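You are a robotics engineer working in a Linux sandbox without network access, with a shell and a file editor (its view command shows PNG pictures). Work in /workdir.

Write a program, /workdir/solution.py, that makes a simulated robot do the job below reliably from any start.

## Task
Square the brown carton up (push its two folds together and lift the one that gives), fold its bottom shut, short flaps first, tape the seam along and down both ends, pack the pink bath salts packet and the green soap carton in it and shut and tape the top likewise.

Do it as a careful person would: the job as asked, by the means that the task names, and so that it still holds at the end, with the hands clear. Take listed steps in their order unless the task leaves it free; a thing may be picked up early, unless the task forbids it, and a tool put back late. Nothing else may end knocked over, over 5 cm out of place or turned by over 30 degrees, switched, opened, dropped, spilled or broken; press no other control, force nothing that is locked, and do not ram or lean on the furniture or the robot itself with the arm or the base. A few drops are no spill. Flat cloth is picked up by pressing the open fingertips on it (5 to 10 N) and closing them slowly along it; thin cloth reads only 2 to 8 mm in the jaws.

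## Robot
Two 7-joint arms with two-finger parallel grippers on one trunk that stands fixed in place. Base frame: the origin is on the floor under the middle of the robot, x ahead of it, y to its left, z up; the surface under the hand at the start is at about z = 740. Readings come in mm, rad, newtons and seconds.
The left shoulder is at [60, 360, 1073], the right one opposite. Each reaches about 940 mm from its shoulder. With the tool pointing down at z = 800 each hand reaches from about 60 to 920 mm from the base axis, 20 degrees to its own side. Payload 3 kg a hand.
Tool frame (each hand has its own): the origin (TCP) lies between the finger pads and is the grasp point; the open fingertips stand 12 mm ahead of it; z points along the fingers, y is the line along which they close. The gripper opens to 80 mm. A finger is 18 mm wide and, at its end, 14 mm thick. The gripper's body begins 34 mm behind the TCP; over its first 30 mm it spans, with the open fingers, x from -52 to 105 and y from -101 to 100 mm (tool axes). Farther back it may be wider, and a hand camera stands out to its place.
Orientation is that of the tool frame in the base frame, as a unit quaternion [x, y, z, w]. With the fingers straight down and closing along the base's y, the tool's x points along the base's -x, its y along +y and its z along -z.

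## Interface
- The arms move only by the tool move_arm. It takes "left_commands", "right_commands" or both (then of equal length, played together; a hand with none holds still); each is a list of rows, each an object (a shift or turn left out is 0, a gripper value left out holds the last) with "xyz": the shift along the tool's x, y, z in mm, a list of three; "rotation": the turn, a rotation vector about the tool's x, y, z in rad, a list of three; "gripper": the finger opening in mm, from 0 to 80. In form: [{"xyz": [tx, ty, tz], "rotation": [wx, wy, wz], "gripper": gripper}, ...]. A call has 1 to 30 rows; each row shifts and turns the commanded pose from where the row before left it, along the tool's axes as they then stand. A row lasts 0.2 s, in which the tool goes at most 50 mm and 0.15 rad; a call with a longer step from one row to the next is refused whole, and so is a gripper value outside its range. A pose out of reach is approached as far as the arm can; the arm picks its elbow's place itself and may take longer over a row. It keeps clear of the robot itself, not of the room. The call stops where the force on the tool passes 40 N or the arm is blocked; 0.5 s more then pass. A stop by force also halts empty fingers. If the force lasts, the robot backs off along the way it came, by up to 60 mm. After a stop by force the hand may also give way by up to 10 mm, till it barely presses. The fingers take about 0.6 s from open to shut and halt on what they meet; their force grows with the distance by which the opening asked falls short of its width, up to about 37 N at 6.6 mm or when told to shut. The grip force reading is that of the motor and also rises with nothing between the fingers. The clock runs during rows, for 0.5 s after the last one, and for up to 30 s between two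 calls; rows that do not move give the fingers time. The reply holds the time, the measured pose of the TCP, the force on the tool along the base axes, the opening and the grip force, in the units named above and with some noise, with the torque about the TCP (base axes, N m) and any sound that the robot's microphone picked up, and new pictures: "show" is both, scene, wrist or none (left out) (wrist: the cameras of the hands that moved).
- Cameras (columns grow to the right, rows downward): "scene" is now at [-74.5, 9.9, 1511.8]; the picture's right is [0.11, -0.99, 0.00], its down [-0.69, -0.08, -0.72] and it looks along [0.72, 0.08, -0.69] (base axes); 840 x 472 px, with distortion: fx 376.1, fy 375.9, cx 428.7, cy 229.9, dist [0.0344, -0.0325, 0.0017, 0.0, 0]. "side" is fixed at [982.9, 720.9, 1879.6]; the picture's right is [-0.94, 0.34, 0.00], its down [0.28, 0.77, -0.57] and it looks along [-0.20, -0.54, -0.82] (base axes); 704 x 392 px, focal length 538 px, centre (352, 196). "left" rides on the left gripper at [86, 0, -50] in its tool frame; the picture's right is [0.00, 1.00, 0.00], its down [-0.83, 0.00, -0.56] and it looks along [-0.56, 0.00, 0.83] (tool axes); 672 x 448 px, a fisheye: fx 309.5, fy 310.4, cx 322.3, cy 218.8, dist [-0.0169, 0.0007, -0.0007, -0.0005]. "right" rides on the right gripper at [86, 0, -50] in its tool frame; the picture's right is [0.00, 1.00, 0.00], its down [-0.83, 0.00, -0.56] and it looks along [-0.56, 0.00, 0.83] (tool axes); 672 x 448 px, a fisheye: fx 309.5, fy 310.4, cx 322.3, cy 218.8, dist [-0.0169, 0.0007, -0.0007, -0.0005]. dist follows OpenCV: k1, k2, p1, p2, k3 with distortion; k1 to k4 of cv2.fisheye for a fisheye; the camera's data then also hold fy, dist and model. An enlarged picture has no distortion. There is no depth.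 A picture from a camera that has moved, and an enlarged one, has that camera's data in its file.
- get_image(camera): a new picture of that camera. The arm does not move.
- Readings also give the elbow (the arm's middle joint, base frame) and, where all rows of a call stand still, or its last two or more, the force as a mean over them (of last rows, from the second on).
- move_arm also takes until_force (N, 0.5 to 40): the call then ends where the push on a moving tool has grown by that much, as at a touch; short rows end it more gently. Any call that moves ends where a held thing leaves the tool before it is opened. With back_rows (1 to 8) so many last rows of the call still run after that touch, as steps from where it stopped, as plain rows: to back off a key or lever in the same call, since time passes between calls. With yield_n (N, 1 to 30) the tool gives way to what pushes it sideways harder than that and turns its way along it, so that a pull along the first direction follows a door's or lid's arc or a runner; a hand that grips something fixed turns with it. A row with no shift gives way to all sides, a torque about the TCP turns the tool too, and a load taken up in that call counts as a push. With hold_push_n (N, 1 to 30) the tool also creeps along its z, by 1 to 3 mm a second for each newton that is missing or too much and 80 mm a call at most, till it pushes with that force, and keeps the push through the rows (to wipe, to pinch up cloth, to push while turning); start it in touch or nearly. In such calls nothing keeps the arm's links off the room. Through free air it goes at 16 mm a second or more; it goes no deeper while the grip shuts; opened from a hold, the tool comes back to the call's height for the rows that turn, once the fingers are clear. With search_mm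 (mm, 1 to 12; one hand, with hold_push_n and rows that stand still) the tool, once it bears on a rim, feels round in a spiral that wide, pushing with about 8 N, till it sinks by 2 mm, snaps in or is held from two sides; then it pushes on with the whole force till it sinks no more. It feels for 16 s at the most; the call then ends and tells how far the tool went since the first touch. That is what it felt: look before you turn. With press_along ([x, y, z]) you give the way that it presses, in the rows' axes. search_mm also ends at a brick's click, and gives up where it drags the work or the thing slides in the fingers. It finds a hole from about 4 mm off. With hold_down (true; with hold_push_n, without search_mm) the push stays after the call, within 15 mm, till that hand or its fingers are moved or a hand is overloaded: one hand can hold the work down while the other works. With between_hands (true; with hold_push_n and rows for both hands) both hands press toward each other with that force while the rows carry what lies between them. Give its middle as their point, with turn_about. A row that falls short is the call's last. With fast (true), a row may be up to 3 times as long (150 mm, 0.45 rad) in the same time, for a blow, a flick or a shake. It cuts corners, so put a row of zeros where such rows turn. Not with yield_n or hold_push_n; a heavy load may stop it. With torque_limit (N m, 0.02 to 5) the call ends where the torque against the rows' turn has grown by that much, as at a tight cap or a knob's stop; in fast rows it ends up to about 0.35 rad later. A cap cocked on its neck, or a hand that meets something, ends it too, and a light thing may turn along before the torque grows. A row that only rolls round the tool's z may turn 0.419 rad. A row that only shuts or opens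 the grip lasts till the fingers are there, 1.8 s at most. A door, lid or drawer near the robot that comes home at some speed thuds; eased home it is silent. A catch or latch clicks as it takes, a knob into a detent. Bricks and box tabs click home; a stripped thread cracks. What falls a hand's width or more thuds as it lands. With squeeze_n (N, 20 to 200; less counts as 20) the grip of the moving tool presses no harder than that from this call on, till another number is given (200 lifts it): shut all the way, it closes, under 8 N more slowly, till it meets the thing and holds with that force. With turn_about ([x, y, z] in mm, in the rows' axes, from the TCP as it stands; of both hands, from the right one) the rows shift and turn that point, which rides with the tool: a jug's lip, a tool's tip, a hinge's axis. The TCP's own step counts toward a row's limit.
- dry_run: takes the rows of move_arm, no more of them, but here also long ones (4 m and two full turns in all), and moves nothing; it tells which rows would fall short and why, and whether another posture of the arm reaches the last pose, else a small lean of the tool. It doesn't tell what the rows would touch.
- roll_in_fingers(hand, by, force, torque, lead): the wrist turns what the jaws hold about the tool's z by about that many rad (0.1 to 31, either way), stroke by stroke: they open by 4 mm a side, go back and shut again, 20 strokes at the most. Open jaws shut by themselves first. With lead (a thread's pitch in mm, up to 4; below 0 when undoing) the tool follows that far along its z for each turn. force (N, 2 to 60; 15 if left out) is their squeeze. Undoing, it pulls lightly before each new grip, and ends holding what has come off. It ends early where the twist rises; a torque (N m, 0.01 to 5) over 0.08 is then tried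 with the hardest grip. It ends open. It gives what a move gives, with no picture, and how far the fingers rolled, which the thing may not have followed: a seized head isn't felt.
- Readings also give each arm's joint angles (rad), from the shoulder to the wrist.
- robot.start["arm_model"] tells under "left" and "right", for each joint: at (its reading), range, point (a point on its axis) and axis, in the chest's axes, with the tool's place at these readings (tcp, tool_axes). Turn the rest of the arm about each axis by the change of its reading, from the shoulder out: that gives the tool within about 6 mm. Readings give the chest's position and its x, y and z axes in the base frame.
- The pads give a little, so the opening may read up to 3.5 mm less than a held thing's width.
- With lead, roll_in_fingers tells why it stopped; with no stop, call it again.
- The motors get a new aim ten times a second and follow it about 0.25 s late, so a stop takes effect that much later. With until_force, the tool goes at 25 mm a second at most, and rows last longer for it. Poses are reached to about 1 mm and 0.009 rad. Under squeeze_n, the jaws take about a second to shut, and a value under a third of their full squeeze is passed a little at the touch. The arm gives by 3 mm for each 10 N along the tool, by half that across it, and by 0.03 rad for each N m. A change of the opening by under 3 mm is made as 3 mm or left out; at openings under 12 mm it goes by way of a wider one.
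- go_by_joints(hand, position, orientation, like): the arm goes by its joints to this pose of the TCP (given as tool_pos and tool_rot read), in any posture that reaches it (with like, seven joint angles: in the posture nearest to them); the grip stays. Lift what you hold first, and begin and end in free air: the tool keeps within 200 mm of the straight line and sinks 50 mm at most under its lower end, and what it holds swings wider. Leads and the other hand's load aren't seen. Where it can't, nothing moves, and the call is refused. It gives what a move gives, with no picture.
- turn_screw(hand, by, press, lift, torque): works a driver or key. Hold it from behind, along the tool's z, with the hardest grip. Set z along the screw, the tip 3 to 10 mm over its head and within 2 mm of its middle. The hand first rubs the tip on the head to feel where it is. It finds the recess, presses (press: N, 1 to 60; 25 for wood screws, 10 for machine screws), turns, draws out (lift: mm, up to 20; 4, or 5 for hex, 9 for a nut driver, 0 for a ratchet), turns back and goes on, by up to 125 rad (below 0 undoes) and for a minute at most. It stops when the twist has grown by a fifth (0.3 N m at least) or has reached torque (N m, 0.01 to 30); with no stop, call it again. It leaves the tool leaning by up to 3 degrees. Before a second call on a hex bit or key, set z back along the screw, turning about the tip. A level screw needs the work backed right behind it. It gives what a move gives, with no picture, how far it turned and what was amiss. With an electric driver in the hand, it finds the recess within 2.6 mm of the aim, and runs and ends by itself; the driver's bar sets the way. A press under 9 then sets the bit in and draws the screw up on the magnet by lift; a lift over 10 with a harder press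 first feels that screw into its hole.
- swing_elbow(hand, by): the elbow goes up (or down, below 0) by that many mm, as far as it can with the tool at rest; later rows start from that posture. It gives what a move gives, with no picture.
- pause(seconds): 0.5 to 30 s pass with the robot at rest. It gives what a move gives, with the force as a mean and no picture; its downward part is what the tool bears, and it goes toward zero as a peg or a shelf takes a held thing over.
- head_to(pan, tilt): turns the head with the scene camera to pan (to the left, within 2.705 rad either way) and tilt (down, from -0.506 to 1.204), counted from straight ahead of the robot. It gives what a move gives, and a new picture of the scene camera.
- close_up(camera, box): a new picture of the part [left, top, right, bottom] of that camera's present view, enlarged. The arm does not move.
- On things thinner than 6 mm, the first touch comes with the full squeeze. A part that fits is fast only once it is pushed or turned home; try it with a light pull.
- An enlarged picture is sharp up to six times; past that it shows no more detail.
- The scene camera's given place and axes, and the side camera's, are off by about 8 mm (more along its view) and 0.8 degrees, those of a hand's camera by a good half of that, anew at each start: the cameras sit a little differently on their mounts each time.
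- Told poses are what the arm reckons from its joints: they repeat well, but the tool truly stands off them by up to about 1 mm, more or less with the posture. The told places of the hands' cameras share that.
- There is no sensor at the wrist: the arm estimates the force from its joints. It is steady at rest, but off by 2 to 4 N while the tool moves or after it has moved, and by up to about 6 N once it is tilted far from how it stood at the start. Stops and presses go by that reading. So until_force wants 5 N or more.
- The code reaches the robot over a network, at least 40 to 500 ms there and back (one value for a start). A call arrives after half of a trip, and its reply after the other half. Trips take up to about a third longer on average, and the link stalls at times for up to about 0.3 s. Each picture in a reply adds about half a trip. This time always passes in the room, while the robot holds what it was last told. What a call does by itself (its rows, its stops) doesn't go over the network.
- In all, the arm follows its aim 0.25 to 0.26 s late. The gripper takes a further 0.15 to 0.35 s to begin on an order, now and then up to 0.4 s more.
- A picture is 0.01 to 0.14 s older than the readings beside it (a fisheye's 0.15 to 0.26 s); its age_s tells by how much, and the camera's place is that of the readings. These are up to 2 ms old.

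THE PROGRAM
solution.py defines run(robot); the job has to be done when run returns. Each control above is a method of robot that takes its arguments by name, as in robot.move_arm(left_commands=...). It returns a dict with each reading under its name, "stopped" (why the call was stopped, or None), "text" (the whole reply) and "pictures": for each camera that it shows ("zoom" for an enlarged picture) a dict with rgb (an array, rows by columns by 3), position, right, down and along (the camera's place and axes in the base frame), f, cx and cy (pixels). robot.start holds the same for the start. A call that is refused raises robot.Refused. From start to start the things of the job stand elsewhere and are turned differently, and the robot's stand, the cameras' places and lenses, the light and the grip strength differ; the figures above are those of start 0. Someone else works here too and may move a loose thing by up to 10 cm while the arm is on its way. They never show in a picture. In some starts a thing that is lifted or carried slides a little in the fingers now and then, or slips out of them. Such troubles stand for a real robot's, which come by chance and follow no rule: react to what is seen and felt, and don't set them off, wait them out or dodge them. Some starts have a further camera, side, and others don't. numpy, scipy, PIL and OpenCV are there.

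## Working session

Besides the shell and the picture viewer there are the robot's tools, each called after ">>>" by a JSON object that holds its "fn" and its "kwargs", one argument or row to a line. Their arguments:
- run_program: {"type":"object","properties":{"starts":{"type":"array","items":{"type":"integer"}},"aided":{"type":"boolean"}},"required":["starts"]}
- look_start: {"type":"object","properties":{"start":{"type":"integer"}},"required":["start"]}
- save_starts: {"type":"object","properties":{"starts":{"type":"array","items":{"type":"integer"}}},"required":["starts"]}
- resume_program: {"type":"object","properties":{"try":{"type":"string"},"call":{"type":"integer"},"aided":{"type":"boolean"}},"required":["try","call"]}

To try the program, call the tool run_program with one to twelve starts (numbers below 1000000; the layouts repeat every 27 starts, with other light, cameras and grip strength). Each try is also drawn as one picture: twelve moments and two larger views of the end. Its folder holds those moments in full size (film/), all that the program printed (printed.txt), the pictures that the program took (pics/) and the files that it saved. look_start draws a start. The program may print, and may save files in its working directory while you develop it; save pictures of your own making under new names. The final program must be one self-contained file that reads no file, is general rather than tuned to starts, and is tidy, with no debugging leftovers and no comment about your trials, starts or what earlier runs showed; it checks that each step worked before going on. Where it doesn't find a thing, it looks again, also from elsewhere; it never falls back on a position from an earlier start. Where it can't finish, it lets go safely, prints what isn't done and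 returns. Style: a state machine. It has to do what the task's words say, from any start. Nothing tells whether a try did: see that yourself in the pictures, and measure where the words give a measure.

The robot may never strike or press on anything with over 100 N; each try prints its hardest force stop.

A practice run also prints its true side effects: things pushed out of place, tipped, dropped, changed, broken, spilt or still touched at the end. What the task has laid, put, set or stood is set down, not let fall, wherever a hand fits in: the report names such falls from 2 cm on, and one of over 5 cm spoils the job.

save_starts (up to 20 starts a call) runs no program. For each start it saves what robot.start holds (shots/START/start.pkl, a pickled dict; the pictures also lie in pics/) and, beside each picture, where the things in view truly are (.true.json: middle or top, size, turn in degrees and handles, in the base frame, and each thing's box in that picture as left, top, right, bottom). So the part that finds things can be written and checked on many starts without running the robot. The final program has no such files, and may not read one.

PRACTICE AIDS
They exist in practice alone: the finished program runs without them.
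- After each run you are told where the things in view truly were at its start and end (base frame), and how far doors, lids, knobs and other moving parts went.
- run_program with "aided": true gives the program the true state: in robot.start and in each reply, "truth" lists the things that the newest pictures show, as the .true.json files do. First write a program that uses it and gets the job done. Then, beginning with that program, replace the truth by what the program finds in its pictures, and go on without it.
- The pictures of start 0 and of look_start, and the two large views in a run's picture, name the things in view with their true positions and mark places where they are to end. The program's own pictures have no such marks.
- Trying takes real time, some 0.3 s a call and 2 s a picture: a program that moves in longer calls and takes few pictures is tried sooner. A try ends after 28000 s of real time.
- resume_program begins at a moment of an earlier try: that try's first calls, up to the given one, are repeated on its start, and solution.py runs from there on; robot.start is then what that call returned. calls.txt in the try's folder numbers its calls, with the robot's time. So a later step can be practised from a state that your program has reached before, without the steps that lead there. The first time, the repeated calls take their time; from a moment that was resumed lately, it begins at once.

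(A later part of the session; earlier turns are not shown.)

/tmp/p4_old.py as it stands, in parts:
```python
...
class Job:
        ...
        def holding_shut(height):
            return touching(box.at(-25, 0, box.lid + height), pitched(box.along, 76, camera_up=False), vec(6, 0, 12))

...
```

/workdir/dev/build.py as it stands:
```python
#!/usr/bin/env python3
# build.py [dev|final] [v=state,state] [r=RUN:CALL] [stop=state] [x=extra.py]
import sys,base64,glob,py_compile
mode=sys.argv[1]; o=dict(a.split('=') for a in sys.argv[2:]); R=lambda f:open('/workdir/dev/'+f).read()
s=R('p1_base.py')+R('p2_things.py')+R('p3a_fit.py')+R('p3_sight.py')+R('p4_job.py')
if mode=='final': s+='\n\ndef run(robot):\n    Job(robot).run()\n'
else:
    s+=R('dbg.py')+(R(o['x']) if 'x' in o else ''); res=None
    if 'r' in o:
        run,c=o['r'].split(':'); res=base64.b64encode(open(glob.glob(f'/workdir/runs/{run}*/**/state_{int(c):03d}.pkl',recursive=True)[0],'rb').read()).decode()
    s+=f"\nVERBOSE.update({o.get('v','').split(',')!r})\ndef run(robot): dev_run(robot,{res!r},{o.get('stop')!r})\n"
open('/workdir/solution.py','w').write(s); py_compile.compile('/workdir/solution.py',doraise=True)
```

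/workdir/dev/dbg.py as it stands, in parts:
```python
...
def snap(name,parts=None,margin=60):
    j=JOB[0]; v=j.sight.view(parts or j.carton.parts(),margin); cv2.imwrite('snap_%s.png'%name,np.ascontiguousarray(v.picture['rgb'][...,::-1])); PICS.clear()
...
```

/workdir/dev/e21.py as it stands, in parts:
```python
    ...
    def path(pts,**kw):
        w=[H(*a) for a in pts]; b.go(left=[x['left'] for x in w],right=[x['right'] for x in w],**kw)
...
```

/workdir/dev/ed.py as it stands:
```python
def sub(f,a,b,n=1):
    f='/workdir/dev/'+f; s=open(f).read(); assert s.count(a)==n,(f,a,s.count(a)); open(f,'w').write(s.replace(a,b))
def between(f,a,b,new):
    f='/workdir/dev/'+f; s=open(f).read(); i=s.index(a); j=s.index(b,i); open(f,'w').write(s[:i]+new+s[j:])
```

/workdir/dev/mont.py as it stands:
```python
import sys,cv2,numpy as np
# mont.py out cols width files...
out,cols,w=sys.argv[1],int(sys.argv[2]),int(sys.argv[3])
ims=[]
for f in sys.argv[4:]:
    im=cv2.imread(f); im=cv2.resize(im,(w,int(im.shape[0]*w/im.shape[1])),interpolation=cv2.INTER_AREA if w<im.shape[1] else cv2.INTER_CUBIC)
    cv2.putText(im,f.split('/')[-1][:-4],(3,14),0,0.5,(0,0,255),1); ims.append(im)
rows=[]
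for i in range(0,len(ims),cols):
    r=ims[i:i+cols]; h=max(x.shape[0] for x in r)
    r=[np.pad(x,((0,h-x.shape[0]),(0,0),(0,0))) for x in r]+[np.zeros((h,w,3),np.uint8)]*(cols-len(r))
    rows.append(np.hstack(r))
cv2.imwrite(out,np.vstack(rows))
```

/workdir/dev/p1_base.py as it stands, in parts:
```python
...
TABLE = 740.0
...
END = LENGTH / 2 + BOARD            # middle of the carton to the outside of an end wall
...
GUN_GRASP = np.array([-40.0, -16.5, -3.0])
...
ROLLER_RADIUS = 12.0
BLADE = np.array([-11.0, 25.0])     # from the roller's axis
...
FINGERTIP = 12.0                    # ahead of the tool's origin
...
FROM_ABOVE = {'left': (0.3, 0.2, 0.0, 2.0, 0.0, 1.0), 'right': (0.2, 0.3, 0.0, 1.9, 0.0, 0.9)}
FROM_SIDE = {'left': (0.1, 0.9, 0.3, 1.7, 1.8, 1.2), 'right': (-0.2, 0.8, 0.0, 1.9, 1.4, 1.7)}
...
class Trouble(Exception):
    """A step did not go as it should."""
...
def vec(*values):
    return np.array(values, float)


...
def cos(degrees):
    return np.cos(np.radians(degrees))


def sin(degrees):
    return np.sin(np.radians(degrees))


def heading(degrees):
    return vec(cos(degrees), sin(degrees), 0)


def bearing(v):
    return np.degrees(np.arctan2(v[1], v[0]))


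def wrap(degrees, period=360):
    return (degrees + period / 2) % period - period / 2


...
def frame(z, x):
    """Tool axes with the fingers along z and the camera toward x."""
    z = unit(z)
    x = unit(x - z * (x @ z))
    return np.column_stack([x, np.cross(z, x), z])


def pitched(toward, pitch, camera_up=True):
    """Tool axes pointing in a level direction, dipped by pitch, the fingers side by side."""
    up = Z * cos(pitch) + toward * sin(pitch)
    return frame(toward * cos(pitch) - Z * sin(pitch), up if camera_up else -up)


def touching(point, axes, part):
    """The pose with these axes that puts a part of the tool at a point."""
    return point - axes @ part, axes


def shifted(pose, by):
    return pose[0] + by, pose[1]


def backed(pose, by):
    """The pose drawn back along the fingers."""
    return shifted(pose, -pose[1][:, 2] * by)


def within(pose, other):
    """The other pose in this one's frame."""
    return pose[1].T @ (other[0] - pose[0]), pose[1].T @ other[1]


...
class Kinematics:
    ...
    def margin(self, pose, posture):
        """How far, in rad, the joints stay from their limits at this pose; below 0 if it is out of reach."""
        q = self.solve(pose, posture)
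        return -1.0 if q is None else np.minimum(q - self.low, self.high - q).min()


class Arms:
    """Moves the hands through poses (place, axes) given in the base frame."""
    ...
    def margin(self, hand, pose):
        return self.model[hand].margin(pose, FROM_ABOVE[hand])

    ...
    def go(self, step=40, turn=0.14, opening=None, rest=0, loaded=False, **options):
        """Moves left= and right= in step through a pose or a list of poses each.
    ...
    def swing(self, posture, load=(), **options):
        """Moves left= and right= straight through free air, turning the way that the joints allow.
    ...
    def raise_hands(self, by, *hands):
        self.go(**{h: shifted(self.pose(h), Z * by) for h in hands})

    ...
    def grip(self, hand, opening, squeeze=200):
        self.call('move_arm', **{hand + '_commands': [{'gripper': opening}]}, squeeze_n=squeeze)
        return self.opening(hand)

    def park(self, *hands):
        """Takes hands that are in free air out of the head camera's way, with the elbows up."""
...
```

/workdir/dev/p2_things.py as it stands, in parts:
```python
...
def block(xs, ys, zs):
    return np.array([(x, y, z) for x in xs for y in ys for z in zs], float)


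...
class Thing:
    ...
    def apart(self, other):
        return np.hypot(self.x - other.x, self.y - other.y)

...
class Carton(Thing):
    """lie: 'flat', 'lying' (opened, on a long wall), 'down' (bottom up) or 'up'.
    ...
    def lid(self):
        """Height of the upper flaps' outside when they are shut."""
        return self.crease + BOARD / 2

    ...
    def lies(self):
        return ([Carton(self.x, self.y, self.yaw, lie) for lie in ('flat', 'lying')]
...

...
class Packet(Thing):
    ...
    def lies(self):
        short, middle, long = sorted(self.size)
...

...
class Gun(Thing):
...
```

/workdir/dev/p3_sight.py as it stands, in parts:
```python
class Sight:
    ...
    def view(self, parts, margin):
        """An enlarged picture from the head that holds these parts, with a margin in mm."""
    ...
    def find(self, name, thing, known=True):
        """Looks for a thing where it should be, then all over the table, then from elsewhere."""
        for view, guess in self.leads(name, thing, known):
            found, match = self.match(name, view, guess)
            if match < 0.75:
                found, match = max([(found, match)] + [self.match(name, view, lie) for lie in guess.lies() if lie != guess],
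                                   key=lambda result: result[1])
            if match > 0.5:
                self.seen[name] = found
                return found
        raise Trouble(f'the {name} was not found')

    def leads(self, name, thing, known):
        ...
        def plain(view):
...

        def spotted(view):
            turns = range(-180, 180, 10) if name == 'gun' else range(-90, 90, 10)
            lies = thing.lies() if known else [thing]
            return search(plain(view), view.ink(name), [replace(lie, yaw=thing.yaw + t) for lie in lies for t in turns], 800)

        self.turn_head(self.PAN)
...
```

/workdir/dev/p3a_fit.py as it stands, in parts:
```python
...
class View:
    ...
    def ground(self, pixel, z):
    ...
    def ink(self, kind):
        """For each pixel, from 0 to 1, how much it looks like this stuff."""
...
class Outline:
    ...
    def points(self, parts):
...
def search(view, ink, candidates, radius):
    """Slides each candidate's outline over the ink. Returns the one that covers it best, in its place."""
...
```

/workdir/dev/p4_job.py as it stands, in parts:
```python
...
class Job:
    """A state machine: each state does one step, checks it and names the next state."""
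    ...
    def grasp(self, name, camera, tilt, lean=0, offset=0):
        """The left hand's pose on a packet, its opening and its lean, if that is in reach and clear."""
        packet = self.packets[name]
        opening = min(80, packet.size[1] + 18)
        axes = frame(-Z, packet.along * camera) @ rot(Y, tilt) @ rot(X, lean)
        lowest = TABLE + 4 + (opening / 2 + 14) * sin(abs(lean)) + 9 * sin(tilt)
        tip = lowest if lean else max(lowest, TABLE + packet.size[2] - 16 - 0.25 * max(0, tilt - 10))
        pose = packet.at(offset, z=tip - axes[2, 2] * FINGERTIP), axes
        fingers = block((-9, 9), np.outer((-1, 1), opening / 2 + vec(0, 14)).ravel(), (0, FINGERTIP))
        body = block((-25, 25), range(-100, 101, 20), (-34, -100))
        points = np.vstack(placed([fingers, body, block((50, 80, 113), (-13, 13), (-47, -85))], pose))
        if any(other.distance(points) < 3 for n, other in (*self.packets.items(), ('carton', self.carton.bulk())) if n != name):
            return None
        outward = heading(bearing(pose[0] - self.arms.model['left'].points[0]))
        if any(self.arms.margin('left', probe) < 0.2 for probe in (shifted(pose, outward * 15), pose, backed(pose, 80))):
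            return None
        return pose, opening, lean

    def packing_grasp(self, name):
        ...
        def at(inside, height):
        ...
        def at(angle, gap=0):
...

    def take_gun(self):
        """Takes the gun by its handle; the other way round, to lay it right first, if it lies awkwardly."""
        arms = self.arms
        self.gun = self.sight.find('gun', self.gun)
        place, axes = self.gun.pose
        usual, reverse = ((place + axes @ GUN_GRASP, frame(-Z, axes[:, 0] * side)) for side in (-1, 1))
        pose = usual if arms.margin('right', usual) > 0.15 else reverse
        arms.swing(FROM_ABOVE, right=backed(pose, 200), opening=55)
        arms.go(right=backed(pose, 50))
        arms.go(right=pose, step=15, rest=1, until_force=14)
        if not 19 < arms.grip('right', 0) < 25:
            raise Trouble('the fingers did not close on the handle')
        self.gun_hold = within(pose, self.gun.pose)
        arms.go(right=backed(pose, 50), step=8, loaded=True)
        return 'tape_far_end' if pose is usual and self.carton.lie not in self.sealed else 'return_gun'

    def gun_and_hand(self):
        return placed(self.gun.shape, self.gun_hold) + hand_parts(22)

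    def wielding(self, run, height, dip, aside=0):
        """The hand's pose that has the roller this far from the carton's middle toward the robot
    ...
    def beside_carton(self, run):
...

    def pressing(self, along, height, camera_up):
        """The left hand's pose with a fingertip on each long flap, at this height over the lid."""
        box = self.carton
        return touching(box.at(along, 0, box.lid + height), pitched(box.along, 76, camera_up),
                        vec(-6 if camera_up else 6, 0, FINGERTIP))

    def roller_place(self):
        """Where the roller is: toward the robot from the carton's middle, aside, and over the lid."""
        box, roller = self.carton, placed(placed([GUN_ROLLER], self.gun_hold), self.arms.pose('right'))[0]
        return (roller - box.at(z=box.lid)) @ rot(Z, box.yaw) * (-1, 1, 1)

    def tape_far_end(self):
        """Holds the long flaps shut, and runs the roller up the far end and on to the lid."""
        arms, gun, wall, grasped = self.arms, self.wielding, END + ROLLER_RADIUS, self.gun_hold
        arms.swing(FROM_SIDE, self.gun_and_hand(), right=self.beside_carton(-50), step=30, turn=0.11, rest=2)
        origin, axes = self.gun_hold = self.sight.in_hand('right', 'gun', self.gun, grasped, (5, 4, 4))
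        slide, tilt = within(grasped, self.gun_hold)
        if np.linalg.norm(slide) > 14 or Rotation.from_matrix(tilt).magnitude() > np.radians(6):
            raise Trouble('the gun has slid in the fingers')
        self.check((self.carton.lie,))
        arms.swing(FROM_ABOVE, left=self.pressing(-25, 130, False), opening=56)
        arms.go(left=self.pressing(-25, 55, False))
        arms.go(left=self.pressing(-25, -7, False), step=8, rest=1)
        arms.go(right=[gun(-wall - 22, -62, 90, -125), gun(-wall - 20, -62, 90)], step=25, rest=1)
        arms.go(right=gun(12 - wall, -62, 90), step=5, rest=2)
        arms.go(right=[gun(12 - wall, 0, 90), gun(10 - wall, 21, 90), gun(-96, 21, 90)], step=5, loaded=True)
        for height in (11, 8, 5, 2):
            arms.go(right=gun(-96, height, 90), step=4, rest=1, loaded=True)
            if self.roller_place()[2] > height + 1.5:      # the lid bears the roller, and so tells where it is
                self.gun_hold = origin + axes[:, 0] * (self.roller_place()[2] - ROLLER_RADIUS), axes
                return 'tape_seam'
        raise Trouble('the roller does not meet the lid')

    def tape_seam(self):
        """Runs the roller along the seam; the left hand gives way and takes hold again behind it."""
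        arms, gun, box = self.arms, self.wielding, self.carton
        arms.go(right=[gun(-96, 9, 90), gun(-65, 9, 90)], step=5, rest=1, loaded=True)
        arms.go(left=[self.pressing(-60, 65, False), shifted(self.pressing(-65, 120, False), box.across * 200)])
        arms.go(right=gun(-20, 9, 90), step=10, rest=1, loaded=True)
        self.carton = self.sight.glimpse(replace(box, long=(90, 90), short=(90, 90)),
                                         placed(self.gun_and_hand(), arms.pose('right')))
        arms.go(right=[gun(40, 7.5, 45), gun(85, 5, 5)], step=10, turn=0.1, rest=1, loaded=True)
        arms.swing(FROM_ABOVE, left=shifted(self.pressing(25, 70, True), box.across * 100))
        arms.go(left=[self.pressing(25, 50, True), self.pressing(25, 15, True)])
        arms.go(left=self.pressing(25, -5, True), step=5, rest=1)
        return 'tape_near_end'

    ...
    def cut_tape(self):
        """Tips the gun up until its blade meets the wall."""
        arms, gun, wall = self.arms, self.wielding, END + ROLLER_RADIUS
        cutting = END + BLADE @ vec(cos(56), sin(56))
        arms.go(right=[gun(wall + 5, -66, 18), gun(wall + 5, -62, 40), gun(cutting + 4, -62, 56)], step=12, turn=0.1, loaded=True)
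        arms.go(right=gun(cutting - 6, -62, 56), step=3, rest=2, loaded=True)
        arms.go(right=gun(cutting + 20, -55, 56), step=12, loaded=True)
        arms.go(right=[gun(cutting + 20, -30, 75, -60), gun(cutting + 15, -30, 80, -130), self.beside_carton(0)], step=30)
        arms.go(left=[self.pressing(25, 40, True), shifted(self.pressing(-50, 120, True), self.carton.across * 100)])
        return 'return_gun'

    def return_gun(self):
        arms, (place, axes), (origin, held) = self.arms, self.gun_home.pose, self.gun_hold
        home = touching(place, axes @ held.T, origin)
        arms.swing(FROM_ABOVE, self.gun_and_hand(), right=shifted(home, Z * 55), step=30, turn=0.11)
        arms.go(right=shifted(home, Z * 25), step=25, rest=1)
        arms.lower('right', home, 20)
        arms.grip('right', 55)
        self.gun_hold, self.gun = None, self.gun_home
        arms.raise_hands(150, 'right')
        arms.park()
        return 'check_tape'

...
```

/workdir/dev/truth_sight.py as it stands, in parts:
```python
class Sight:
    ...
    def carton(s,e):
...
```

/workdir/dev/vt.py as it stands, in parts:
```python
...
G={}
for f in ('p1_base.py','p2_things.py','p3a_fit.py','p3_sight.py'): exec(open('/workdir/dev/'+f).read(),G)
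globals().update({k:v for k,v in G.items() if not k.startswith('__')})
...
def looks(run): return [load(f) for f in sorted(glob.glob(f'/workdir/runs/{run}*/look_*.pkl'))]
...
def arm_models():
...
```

>>> {"fn": "run_program", "kwargs": {
  "starts": [9],
  "aided": true
}}

```text
start 9: the program ran to its end; ended at 159 s after 59 calls; force stops 0; side effects: none; picture: runs/051_start9/film.png
truly, at the start (base frame, mm): brown carton middle [732.0, -274.0, 742.0], turned -80.0 degrees; pink bath salts packet middle [787.0, 87.0, 761.0], turned 42.0 degrees; brown carton inside top [688.0, -282.0, 818.0], turned -80.0 degrees; green soap carton middle [630.0, -27.0, 756.0], turned 11.0 degrees; brown carton back bottom flap middle [670.0, -437.0, 751.0], turned to 0.0 degrees (shut 90.0, open 0.0); brown carton front bottom flap middle [644.0, -289.0, 742.0], turned to 0.0 degrees (shut 90.0, open 0.0); brown carton left bottom flap middle [643.0, -259.0, 748.0], turned to 0.0 degrees (shut 90.0, open 0.0); brown carton right bottom flap middle [679.0, -466.0, 744.0], turned to -0.0 degrees (shut 90.0, open 0.0); brown carton back wall middle [758.0, -421.0, 751.0], turned to 178.0 degrees (shut 90.0, open 0.0); brown carton left wall middle [726.0, -244.0, 748.0], turned to 2.0 degrees (shut 90.0, open 0.0); brown carton right wall middle [763.0, -451.0, 744.0], turned to 2.0 degrees (shut 90.0, open 0.0)
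truly, at the end (base frame, mm): brown carton middle [732.0, -274.0, 742.0], turned -80.0 degrees; pink bath salts packet middle [787.0, 87.0, 761.0], turned 42.0 degrees; brown carton inside top [688.0, -282.0, 818.0], turned -80.0 degrees; green soap carton middle [630.0, -27.0, 756.0], turned 11.0 degrees; brown carton left bottom flap middle [643.0, -259.0, 748.0], turned to 0.0 degrees (shut 90.0, open 0.0); brown carton front bottom flap middle [644.0, -289.0, 742.0], turned to 0.0 degrees (shut 90.0, open 0.0)
truly, parts that move: brown carton back bottom flap turns from 90 (shut) to 0 (open) degrees: 0 at the start, 0 to 0 on the way, 0 at the end; brown carton front bottom flap turns from 90 (shut) to 0 (open) degrees: 0 at the start, 0 to 0 on the way, 0 at the end; brown carton left bottom flap turns from 90 (shut) to 0 (open) degrees: 0 at the start, 0 to 0 on the way, 0 at the end; brown carton right bottom flap turns from 90 (shut) to 0 (open) degrees: -0 at the start, -0 to -0 on the way, -0 at the end; brown carton back wall turns from 90 (shut) to 0 (open) degrees: 178 at the start, 178 to 178 on the way, 178 at the end; brown carton left wall turns from 90 (shut) to 0 (open) degrees: 2 at the start, 2 to 2 on the way, 2 at the end; brown carton right wall turns from 90 (shut) to 0 (open) degrees: 2 at the start, 2 to 2 on the way, 2 at the end; brown carton left top flap turns from 90 (shut) to 0 (open) degrees: 0 at the start, 0 to 0 on the way, 0 at the end
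right hand would fall short: row 1, 2, 3, 4, 5, 6, 7, 8, 9, 10, 11, 12, 13, 14, 15, 16, 17, 18, 19, 20, 21, 22, 23, 24, 25, 26, 27, 28, 29, 30 (row 1: the arm would meet the other arm; short by 5.0 mm
590 -70 [-50, -30, 0, 0, 20, 55, 99, 99]
right hand would fall short: row 1, 2, 3, 4, 5, 6, 7, 8, 9, 10, 11, 12, 13, 14, 15, 16, 17, 18, 19, 20, 21, 22, 23, 24, 25, 26, 27, 28, 29, 30 (row 1: the arm would meet the other arm; short by 5.0 mm
640 -130 [-50, -35, -5, -5, 20, 65, 99, 99]
680 -110 ['x', -45, 'x', -20, 'x', 'x', 'x', 99]
712 -78 ['x', -50, 'x', -30, 'x', 'x', 'x', 'x']
The carton is packed, and taped at the bottom and the top.
```

```bash
cd /workdir/dev; python3 - <<'EOF'
from ed import *
between('p4_job.py','    def pressing(self','    def roller_place','''    def holding_shut(self, height):
        """The left hand's pose with a fingertip on each long flap, at this height over the lid."""
        box = self.carton
        return touching(box.at(-25, 0, box.lid + height), pitched(box.along, 76, camera_up=False), vec(6, 0, FINGERTIP))

    def holding_down(self, height):
        """The left hand's pose on the lid's far half, out of the right arm's way."""
        box = self.carton
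        return touching(box.at(45, 12, box.lid + height), pitched(heading(box.yaw - 75), 50), vec(-7, 0, 11))

''')
sub('p4_job.py','''        arms.swing(FROM_ABOVE, left=self.pressing(-25, 130, False), opening=56)
        arms.go(left=self.pressing(-25, 55, False))
        arms.go(left=self.pressing(-25, -7, False), step=8, rest=1)
''','''        arms.swing(FROM_ABOVE, left=self.holding_shut(130), opening=56)
        arms.go(left=self.holding_shut(55))
        arms.go(left=self.holding_shut(-7), step=8, rest=1)
''')
sub('p4_job.py','''        arms.go(left=[self.pressing(-60, 65, False), shifted(self.pressing(-65, 120, False), box.across * 200)])
''','''        arms.go(left=[shifted(self.holding_shut(65), -box.along * 35),
                      shifted(self.holding_shut(120), box.across * 200 - box.along * 40)])
''')
sub('p4_job.py','''        arms.swing(FROM_ABOVE, left=shifted(self.pressing(25, 70, True), box.across * 100))
        arms.go(left=[self.pressing(25, 50, True), self.pressing(25, 15, True)])
        arms.go(left=self.pressing(25, -5, True), step=5, rest=1)
''','''        arms.swing(FROM_ABOVE, left=self.holding_down(55), opening=40)
        arms.go(left=self.holding_down(15))
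        arms.go(left=self.holding_down(-8), step=5, rest=1)
''')
sub('p4_job.py','''        arms.go(right=[gun(wall + 5, -66, 18), gun(wall + 5, -62, 40), gun(cutting + 4, -62, 56)], step=12, turn=0.1, loaded=True)
        arms.go(right=gun(cutting - 6, -62, 56), step=3, rest=2, loaded=True)
        arms.go(right=gun(cutting + 20, -55, 56), step=12, loaded=True)
''','''        arms.go(right=[gun(wall + 5, -66, 18), gun(wall + 5, -57, 40), gun(cutting + 4, -57, 56)], step=12, turn=0.1, loaded=True)
        arms.go(right=gun(cutting - 8, -57, 56), step=3, rest=2, loaded=True)
        arms.go(right=gun(cutting + 20, -52, 56), step=12, loaded=True)
''')
sub('p4_job.py','''        arms.go(left=[self.pressing(25, 40, True), shifted(self.pressing(-50, 120, True), self.carton.across * 100)])
''','''        arms.go(left=[self.holding_down(40), shifted(self.holding_down(110), (self.carton.across - self.carton.along) * 100)])
''')
EOF
cat > x2.py <<'EOF'
def cut_tape(self):
    arms, gun, wall = self.arms, self.wielding, END + ROLLER_RADIUS
    cutting = END + BLADE @ vec(cos(56), sin(56))
    arms.go(right=[gun(wall + 5, -66, 18), gun(wall + 5, -57, 40), gun(cutting + 8, -57, 56)], step=12, turn=0.1, loaded=True)
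    for i,gap in enumerate((6,1,-3,-8)):
        arms.go(right=gun(cutting+gap,-57,56),step=3,rest=2,loaded=True)
        arms.go(right=[gun(cutting+25,-57,56),gun(cutting+40,-50,56,-60)],step=15,turn=0.1,loaded=True); snap('abcd'[i],[block((530,620),(-100,20),(760,850))],10)
        arms.go(right=[gun(cutting+25,-57,56),gun(cutting+10,-57,56)],step=15,loaded=True)
    arms.go(right=[gun(cutting + 20, -30, 75, -60), gun(cutting + 15, -30, 80, -130), self.beside_carton(0)], step=30)
    arms.go(left=[self.holding_down(40), shifted(self.holding_down(110), (self.carton.across - self.carton.along) * 100)])
    return 'return_gun'
Job.cut_tape=cut_tape
EOF
./build.py dev v=tape_seam,tape_near_end,cut_tape r=047_start4:289 x=x2.py
```

```text
(no output)
```

>>> {"fn": "resume_program", "kwargs": {
  "try": "047_start4",
  "call": 289,
  "aided": true
}}

```text
start 4: the program ran to its end; ended at 694 s after 85 calls; force stops 0; side effects: none; picture: runs/052_start4/film.png
truly, at the start (base frame, mm): pink bath salts packet middle [612.0, 196.0, 761.0], turned -114.0 degrees; brown carton inside top [710.0, -25.0, 818.0], turned -90.0 degrees; green soap carton middle [752.0, 138.0, 756.0], turned -98.0 degrees; brown carton back bottom flap middle [666.0, -175.0, 751.0], turned to 0.0 degrees (shut 90.0, open 0.0); brown carton right bottom flap middle [670.0, -205.0, 744.0], turned to -0.0 degrees (shut 90.0, open 0.0); brown carton back wall middle [755.0, -175.0, 751.0], turned to 178.0 degrees (shut 90.0, open 0.0); brown carton back top flap middle [844.0, -175.0, 751.0], turned to 0.0 degrees (shut 90.0, open 0.0); brown carton front bottom flap middle [666.0, -25.0, 742.0], turned to 0.0 degrees (shut 90.0, open 0.0); brown carton left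 bottom flap middle [670.0, 5.0, 748.0], turned to 0.0 degrees (shut 90.0, open 0.0); brown carton left wall middle [755.0, 5.0, 748.0], turned to 2.0 degrees (shut 90.0, open 0.0); red tape gun middle [794.0, -436.0, 769.0], turned 10.0 degrees; brown carton front top flap middle [844.0, -25.0, 742.0], turned to 0.0 degrees (shut 90.0, open 0.0); brown carton left top flap middle [840.0, 5.0, 748.0], turned to 0.0 degrees (shut 90.0, open 0.0)
truly, at the end (base frame, mm): brown carton middle [673.0, -144.0, 792.0], turned 160.0 degrees; green soap carton middle [704.0, -58.0, 801.0], turned -110.0 degrees
truly, parts that move: brown carton back bottom flap turns from 90 (shut) to 0 (open) degrees: 0 at the start, 0 to 0 on the way, 0 at the end; brown carton right bottom flap turns from 90 (shut) to 0 (open) degrees: -0 at the start, -0 to 89.8 on the way, 89.7 at the end; brown carton back wall turns from 90 (shut) to 0 (open) degrees: 178 at the start, 90.7 to 178 on the way, 90.7 at the end; brown carton back top flap turns from 90 (shut) to 0 (open) degrees: 0 at the start, 0 to 90.3 on the way, 90.3 at the end; brown carton front bottom flap turns from 90 (shut) to 0 (open) degrees: 0 at the start, 0 to 90.1 on the way, 90 at the end; brown carton left bottom flap turns from 90 (shut) to 0 (open) degrees: 0 at the start, 0 to 0 on the way, 0 at the end; brown carton left wall turns from 90 (shut) to 0 (open) degrees: 2 at the start, 2 to 89.3 on the way, 89.3 at the end; brown carton front top flap turns from 90 (shut) to 0 (open) degrees: 0 at the start, 0 to 90.3 on the way, 90.2 at the end
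tape: 213 mm along the seam, 90 and 90 mm down the ends
The carton is packed, and taped at the bottom and the top.
```

```bash
cd /workdir/runs; cat 052*/log.txt | cut -c1-150 | tail -n +12; python3 ../dev/mont.py /tmp/a.png 2 560 052*/snap_*.png
```

```text
   #317 L745,-75,873 F-0,-2,2 o40  | box 671,-144,792 160.0  roller [85.3 -0.1  5.1] Fr -4,4,-1
   #319 L745,-74,859 F-5,4,17 o40  | box 671,-144,792 160.0  roller [85.5 -0.2  5.2] Fr -3,4,-1
tape_near_end #320 t623
   #321 R414,35,887 F-2,3,-5 o22  | box 671,-144,792 160.0  roller [126.6   0.6  -7.7] Fr -3,2,-5
   #323 R435,28,859 F-10,6,-5 o22  | box 674,-145,792 160.0  roller [118.7   2.4 -70. ] Fr -12,2,-5
cut_tape #324 t630
   #325 R510,-0,958 F-2,4,-7 o22  | box 674,-145,792 160.0  roller [129.1   1.7 -55. ] Fr -3,3,-7
   #327 R512,-0,958 F-3,3,-5 o22  | box 674,-145,792 160.0  roller [128.9   1.9 -56.2] Fr -4,2,-5
   #329 R460,-46,964 F-1,5,-6 o22  | box 674,-145,792 160.0  roller [162.4 -58.5 -49.5] Fr -3,4,-6
   #332 R508,0,957 F-4,4,-5 o22  | box 674,-145,792 160.0  roller [132.6   1.2 -56.4] Fr -5,2,-5
   #334 R516,-2,957 F-4,5,-7 o22  | box 674,-145,792 160.0  roller [126.5   2.2 -57.4] Fr -6,3,-7
   #336 R460,-46,964 F-1,4,-6 o22  | box 674,-145,792 160.0  roller [162.7 -58.5 -50.1] Fr -3,3,-6
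   #339 R509,1,958 F-3,4,-5 o22  | box 674,-145,792 160.0  roller [132.3   1.9 -56.2] Fr -4,3,-5
   #341 R518,-2,958 F-10,6,-3 o22  | box 674,-145,792 160.0  roller [126.9   2.3 -57.4] Fr -11,2,-3
   #343 R460,-46,964 F-2,4,-6 o22  | box 674,-145,792 160.0  roller [161.9 -58.2 -50. ] Fr -3,3,-6
   #346 R509,0,957 F-3,3,-6 o22  | box 674,-145,792 160.0  roller [132.1   1.7 -56.8] Fr -4,2,-6
   #348 R521,-2,959 F-14,7,2 o22  | box 674,-145,792 160.0  roller [124.5   4.1 -56.1] Fr -16,1,2
   #350 R460,-46,964 F-4,4,-5 o22  | box 674,-145,792 160.0  roller [162.4 -59.1 -49.3] Fr -5,2,-5
   #353 R509,1,958 F-2,3,-6 o22  | box 674,-145,792 160.0  roller [132.8   2.4 -55.8] Fr -3,2,-6
   #355 R601,-258,982 F-2,3,-6 o22  | box 674,-145,792 160.0  roller [   1.3 -211.7  -44.6] Fr -3,2,-6
   #357 L685,53,958 F-1,-2,1 o40  | box 673,-144,792 160.0  roller [   0.3 -211.6  -45.3] Fr -2,2,-6
return_gun #358 t665
check_tape #364 t680
   #366 find carton 697,-72 y-20.3 up c87 L90,87 S90,90 q0.81  
   #372 tape (90.0, 213.0, 90.0)
   #374 find gun 797,-436 y9.8 q0.78  
END #374 t694
```

View /tmp/a.png

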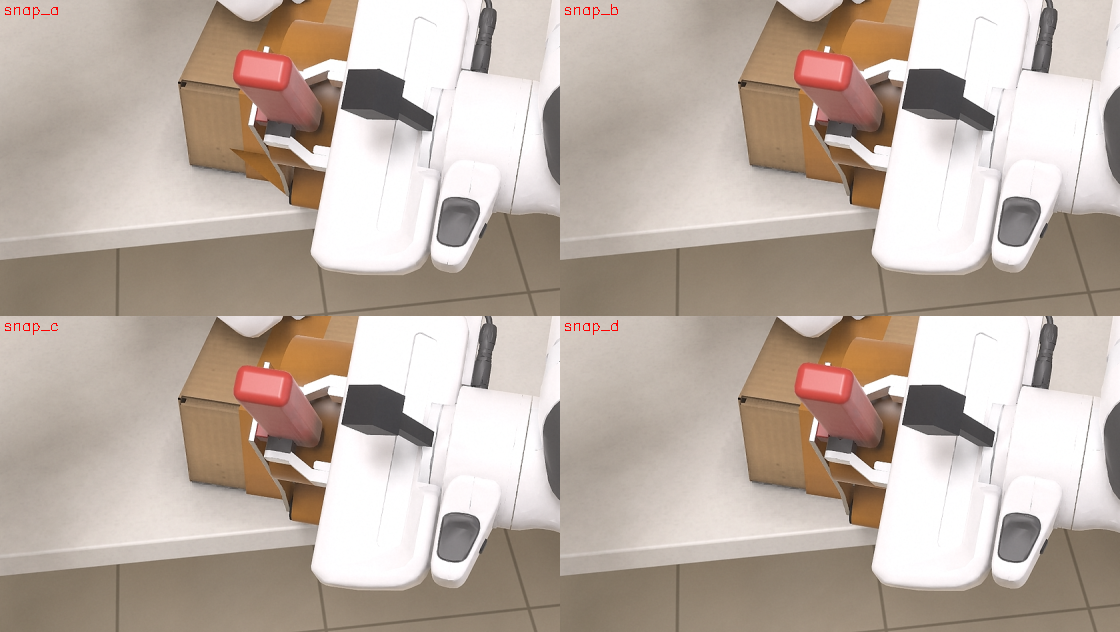

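```bash
cd /workdir/dev; python3 - <<'EOF'
from ed import *
sub('p4_job.py','gun(cutting - 8, -57, 56)','gun(cutting - 5, -57, 56)')
sub('p4_job.py','gun(cutting + 4, -57, 56)','gun(cutting + 8, -57, 56)')
between('p4_job.py','    def take_gun(self):','    def gun_and_hand','''    def on_handle(self, gun, camera, tilt):
        """The right hand's pose on a gun's handle: its camera toward the nose (1) or the tail (-1), leaning to the tail."""
        place, axes = gun.pose
        return place + axes @ GUN_GRASP, frame(gun.along * sin(tilt) - Z * cos(tilt), gun.along * camera)

    def within_reach(self, hand, pose):
        outward = heading(bearing(pose[0] - self.arms.model[hand].points[0]))
        return all(self.arms.margin(hand, probe) > 0.15 for probe in (shifted(pose, outward * 15), pose, backed(pose, 80)))

    def take_gun(self):
        """Takes the gun by its handle; the other way round, to lay it right first, if it lies awkwardly."""
        arms = self.arms
        self.gun = self.sight.find('gun', self.gun)
        ways = [(camera, tilt) for camera in (-1, 1) for tilt in (0, 6, 12)]
        way = next((way for way in ways
                    if all(self.within_reach('right', self.on_handle(gun, *way)) for gun in (self.gun, self.gun_home))), None)
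        if not way:
            raise Trouble('there is no way to take the gun')
        pose = self.on_handle(self.gun, *way)
        arms.swing(FROM_ABOVE, right=shifted(backed(pose, 80), Z * 100 - X * 30), opening=55)
        arms.go(right=[backed(pose, 80), backed(pose, 50)])
        arms.go(right=pose, step=15, rest=1, until_force=14)
        if not 19 < arms.grip('right', 0) < 25:
            raise Trouble('the fingers did not close on the handle')
        self.gun_hold = within(pose, self.gun.pose)
        arms.go(right=shifted(pose, Z * 50), step=8, loaded=True)
        return 'tape_far_end' if way[0] < 0 and self.carton.lie not in self.sealed else 'return_gun'

''')
sub('p4_job.py','''        outward = heading(bearing(pose[0] - self.arms.model['left'].points[0]))
        if any(self.arms.margin('left', probe) < 0.2 for probe in (shifted(pose, outward * 15), pose, backed(pose, 80))):
            return None
        return pose, opening, lean
''','''        return (pose, opening, lean) if self.within_reach('left', pose) else None
''')
sub('p4_job.py','''        arms.raise_hands(150, 'right')
        arms.park()
''','''        arms.go(right=[backed(home, 80), shifted(backed(home, 80), Z * 70 - X * 30)])
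        arms.park()
''')
sub('p3_sight.py','''            lies = thing.lies() if known else [thing]
            return search(plain(view), view.ink(name), [replace(lie, yaw=thing.yaw + t) for lie in lies for t in turns], 800)
''','''            x, y, _ = view.ground(vec(view.width, view.height) / 2, TABLE)
            guesses = [replace(lie, x=x, y=y, yaw=thing.yaw + turn) for lie in (thing.lies() if known else [thing]) for turn in turns]
            return search(plain(view), view.ink(name), guesses, 900)
''')
sub('p3_sight.py','''            if match > 0.5:
''','''            if match > 0.5 and 350 < found.x < 1150 and abs(found.y) < 850:
''')
EOF
cat > /tmp/t.py <<'EOF'
import sys; sys.path.insert(0,'/workdir/dev')
from vt import *
exec(open('/workdir/dev/p4_job.py').read(),G)
M=arm_models()
J=G['Job'].__new__(G['Job']); J.arms=Arms.__new__(Arms); J.arms.model=M
for g in(Gun(881,-519,31),Gun(834,-625,17),Gun(827,-615,29),Gun(795,-625,10),Gun(671,-532,36),Gun(767,-630,26),Gun(624,-537,14)):
    print(g,[(c,t) for c in(-1,1) for t in(0,6,12) if J.within_reach('right',J.on_handle(g,c,t))])
g=Gun(700,-500,0); J.gun=g; wall=END+12
for t in(0,6,12):
  J.gun_hold=within(J.on_handle(g,-1,t),g.pose)
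  for lie in('down','up'):
    for x,y in((590,-70),(640,-130),(700,-130)):
      J.carton=Carton(x,y,-20,lie); low=TABLE+60-J.carton.lid
      P=[J.wielding(*p) for p in((-50,low,70,-210),(85,7,5),(wall+6,-9,5),(wall,-69,15),(143,-55,56),(143,-30,75,-60),(138,-30,80,-130),(0,low,70,-210))]
      print(t,lie,x,y,[float(round(M['right'].margin(p,FROM_SIDE['right']),2)) for p in P])
# survey regression for the changed first guess
for run in('049_start13','049_start9','049_start22','049_start17','047_start0','047_start5'):
  for d in looks(run):
    if d['kind']=='find' and len(d['views'])>=2 and int(d['file'][-7:-4])<30:
      v=d['views'][-2]; name=d['args'][0]; thing=d['args'][1]; turns=range(-180,180,10) if name=='gun' else range(-90,90,10)
      x,y,_=v.ground(vec(v.width,v.height)/2,TABLE)
      r=search(v,v.ink(name),[replace(thing,x=x,y=y,yaw=thing.yaw+t) for t in turns],900)
      print(name,round(r.apart(d['res'])),round(wrap(r.yaw-d['res'].yaw,360 if name=='gun' else 180)),end='; ')
  print(round(x),round(y))
EOF
python3 /tmp/t.py
```

```text
Gun(x=881, y=-519, yaw=31, plate_up=False) []
Gun(x=834, y=-625, yaw=17, plate_up=False) [(-1, 6), (-1, 12)]
Gun(x=827, y=-615, yaw=29, plate_up=False) [(-1, 6), (-1, 12)]
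Gun(x=795, y=-625, yaw=10, plate_up=False) [(-1, 0), (-1, 6), (-1, 12)]
Gun(x=671, y=-532, yaw=36, plate_up=False) [(-1, 0), (-1, 6), (-1, 12)]
Gun(x=767, y=-630, yaw=26, plate_up=False) [(-1, 0), (-1, 6), (-1, 12)]
Gun(x=624, y=-537, yaw=14, plate_up=False) [(-1, 0), (-1, 6), (-1, 12), (1, 6), (1, 12)]
0 down 590 -70 [0.54, 0.19, 0.06, 0.16, 0.25, 0.21, 0.12, 0.39]
0 down 640 -130 [0.74, 0.2, 0.14, 0.2, 0.28, 0.3, 0.27, 0.58]
0 down 700 -130 [0.93, 0.37, 0.29, 0.35, 0.45, 0.48, 0.45, 0.77]
0 up 590 -70 [0.54, 0.27, 0.21, 0.31, 0.28, 0.22, 0.14, 0.39]
0 up 640 -130 [0.74, 0.28, 0.23, 0.31, 0.31, 0.31, 0.29, 0.58]
0 up 700 -130 [0.93, 0.44, 0.38, 0.45, 0.48, 0.5, 0.47, 0.77]
6 down 590 -70 [0.51, 0.02, -1.0, -1.0, 0.27, 0.23, 0.13, 0.36]
6 down 640 -130 [0.71, 0.18, 0.12, 0.17, 0.28, 0.3, 0.26, 0.55]
6 down 700 -130 [0.9, 0.34, 0.26, 0.32, 0.45, 0.48, 0.45, 0.73]
6 up 590 -70 [0.51, 0.12, 0.04, 0.17, 0.25, 0.22, 0.14, 0.36]
6 up 640 -130 [0.71, 0.25, 0.2, 0.28, 0.3, 0.31, 0.27, 0.55]
6 up 700 -130 [0.9, 0.4, 0.34, 0.42, 0.47, 0.49, 0.46, 0.73]
12 down 590 -70 [0.48, -1.0, -1.0, -1.0, 0.22, 0.25, 0.14, 0.33]
12 down 640 -130 [0.68, 0.12, -1.0, 0.08, 0.29, 0.31, 0.27, 0.52]
12 down 700 -130 [0.87, 0.25, 0.14, 0.21, 0.45, 0.49, 0.45, 0.7]
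12 up 590 -70 [0.48, 0.02, 0.16, 0.03, 0.16, 0.24, 0.14, 0.33]
12 up 640 -130 [0.68, 0.2, 0.12, 0.23, 0.3, 0.31, 0.27, 0.52]
12 up 700 -130 [0.87, 0.3, 0.23, 0.3, 0.46, 0.49, 0.45, 0.7]
carton 5 -3; gun 6 13; pink 10 -9; 708 -75
carton 29 0; gun 11 11; pink 7 -11; 717 -97
carton 6 -3; gun 11 20; pink 10 -6; 715 -68
carton 9 -2; gun 6 14; pink 7 5; 720 -104
carton 5 4; gun 3 9; pink 3 -10; 702 -85
carton 5 -2; gun 4 18; pink 5 0; 725 -83
```

```bash
cd /workdir/dev; wc -l *.py; cat build.py
```

```text
    12 build.py
   112 dbg.py
    22 e1.py
    20 e10.py
    18 e11.py
    25 e12.py
    19 e13.py
     8 e14.py
    12 e15.py
    17 e16.py
    13 e17.py
     7 e18.py
    11 e19.py
    17 e2.py
    27 e20.py
    20 e21.py
    28 e3.py
     9 e4.py
    14 e5.py
    24 e6.py
    25 e7.py
    24 e8.py
     9 e9.py
     4 ed.py
    24 kin.py
    24 lay.py
   162 lib.py
    13 mont.py
    13 off.py
   289 p1_base.py
   158 p2_things.py
   241 p3_sight.py
   174 p3a_fit.py
   639 p4_job.py
    50 sim.py
    15 t1.py
    37 truth_sight.py
    29 vt.py
    17 x1.py
    12 x2.py
    19 x3.py
  2413 total
#!/usr/bin/env python3
# build.py [dev|final] [v=state,state] [r=RUN:CALL] [stop=state] [x=extra.py]
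import sys,base64,glob,py_compile
mode=sys.argv[1]; o=dict(a.split('=') for a in sys.argv[2:]); R=lambda f:open('/workdir/dev/'+f).read()
s=R('p1_base.py')+R('p2_things.py')+R('p3a_fit.py')+R('p3_sight.py')+R('p4_job.py')
if mode=='final': s+='\n\ndef run(robot):\n    Job(robot).run()\n'
else:
    s+=R('dbg.py')+(R(o['x']) if 'x' in o else ''); res=None
    if 'r' in o:
        run,c=o['r'].split(':'); res=base64.b64encode(open(glob.glob(f'/workdir/runs/{run}*/**/state_{int(c):03d}.pkl',recursive=True)[0],'rb').read()).decode()
    s+=f"\nVERBOSE.update({o.get('v','').split(',')!r})\ndef run(robot): dev_run(robot,{res!r},{o.get('stop')!r})\n"
open('/workdir/solution.py','w').write(s); py_compile.compile('/workdir/solution.py',doraise=True)
```

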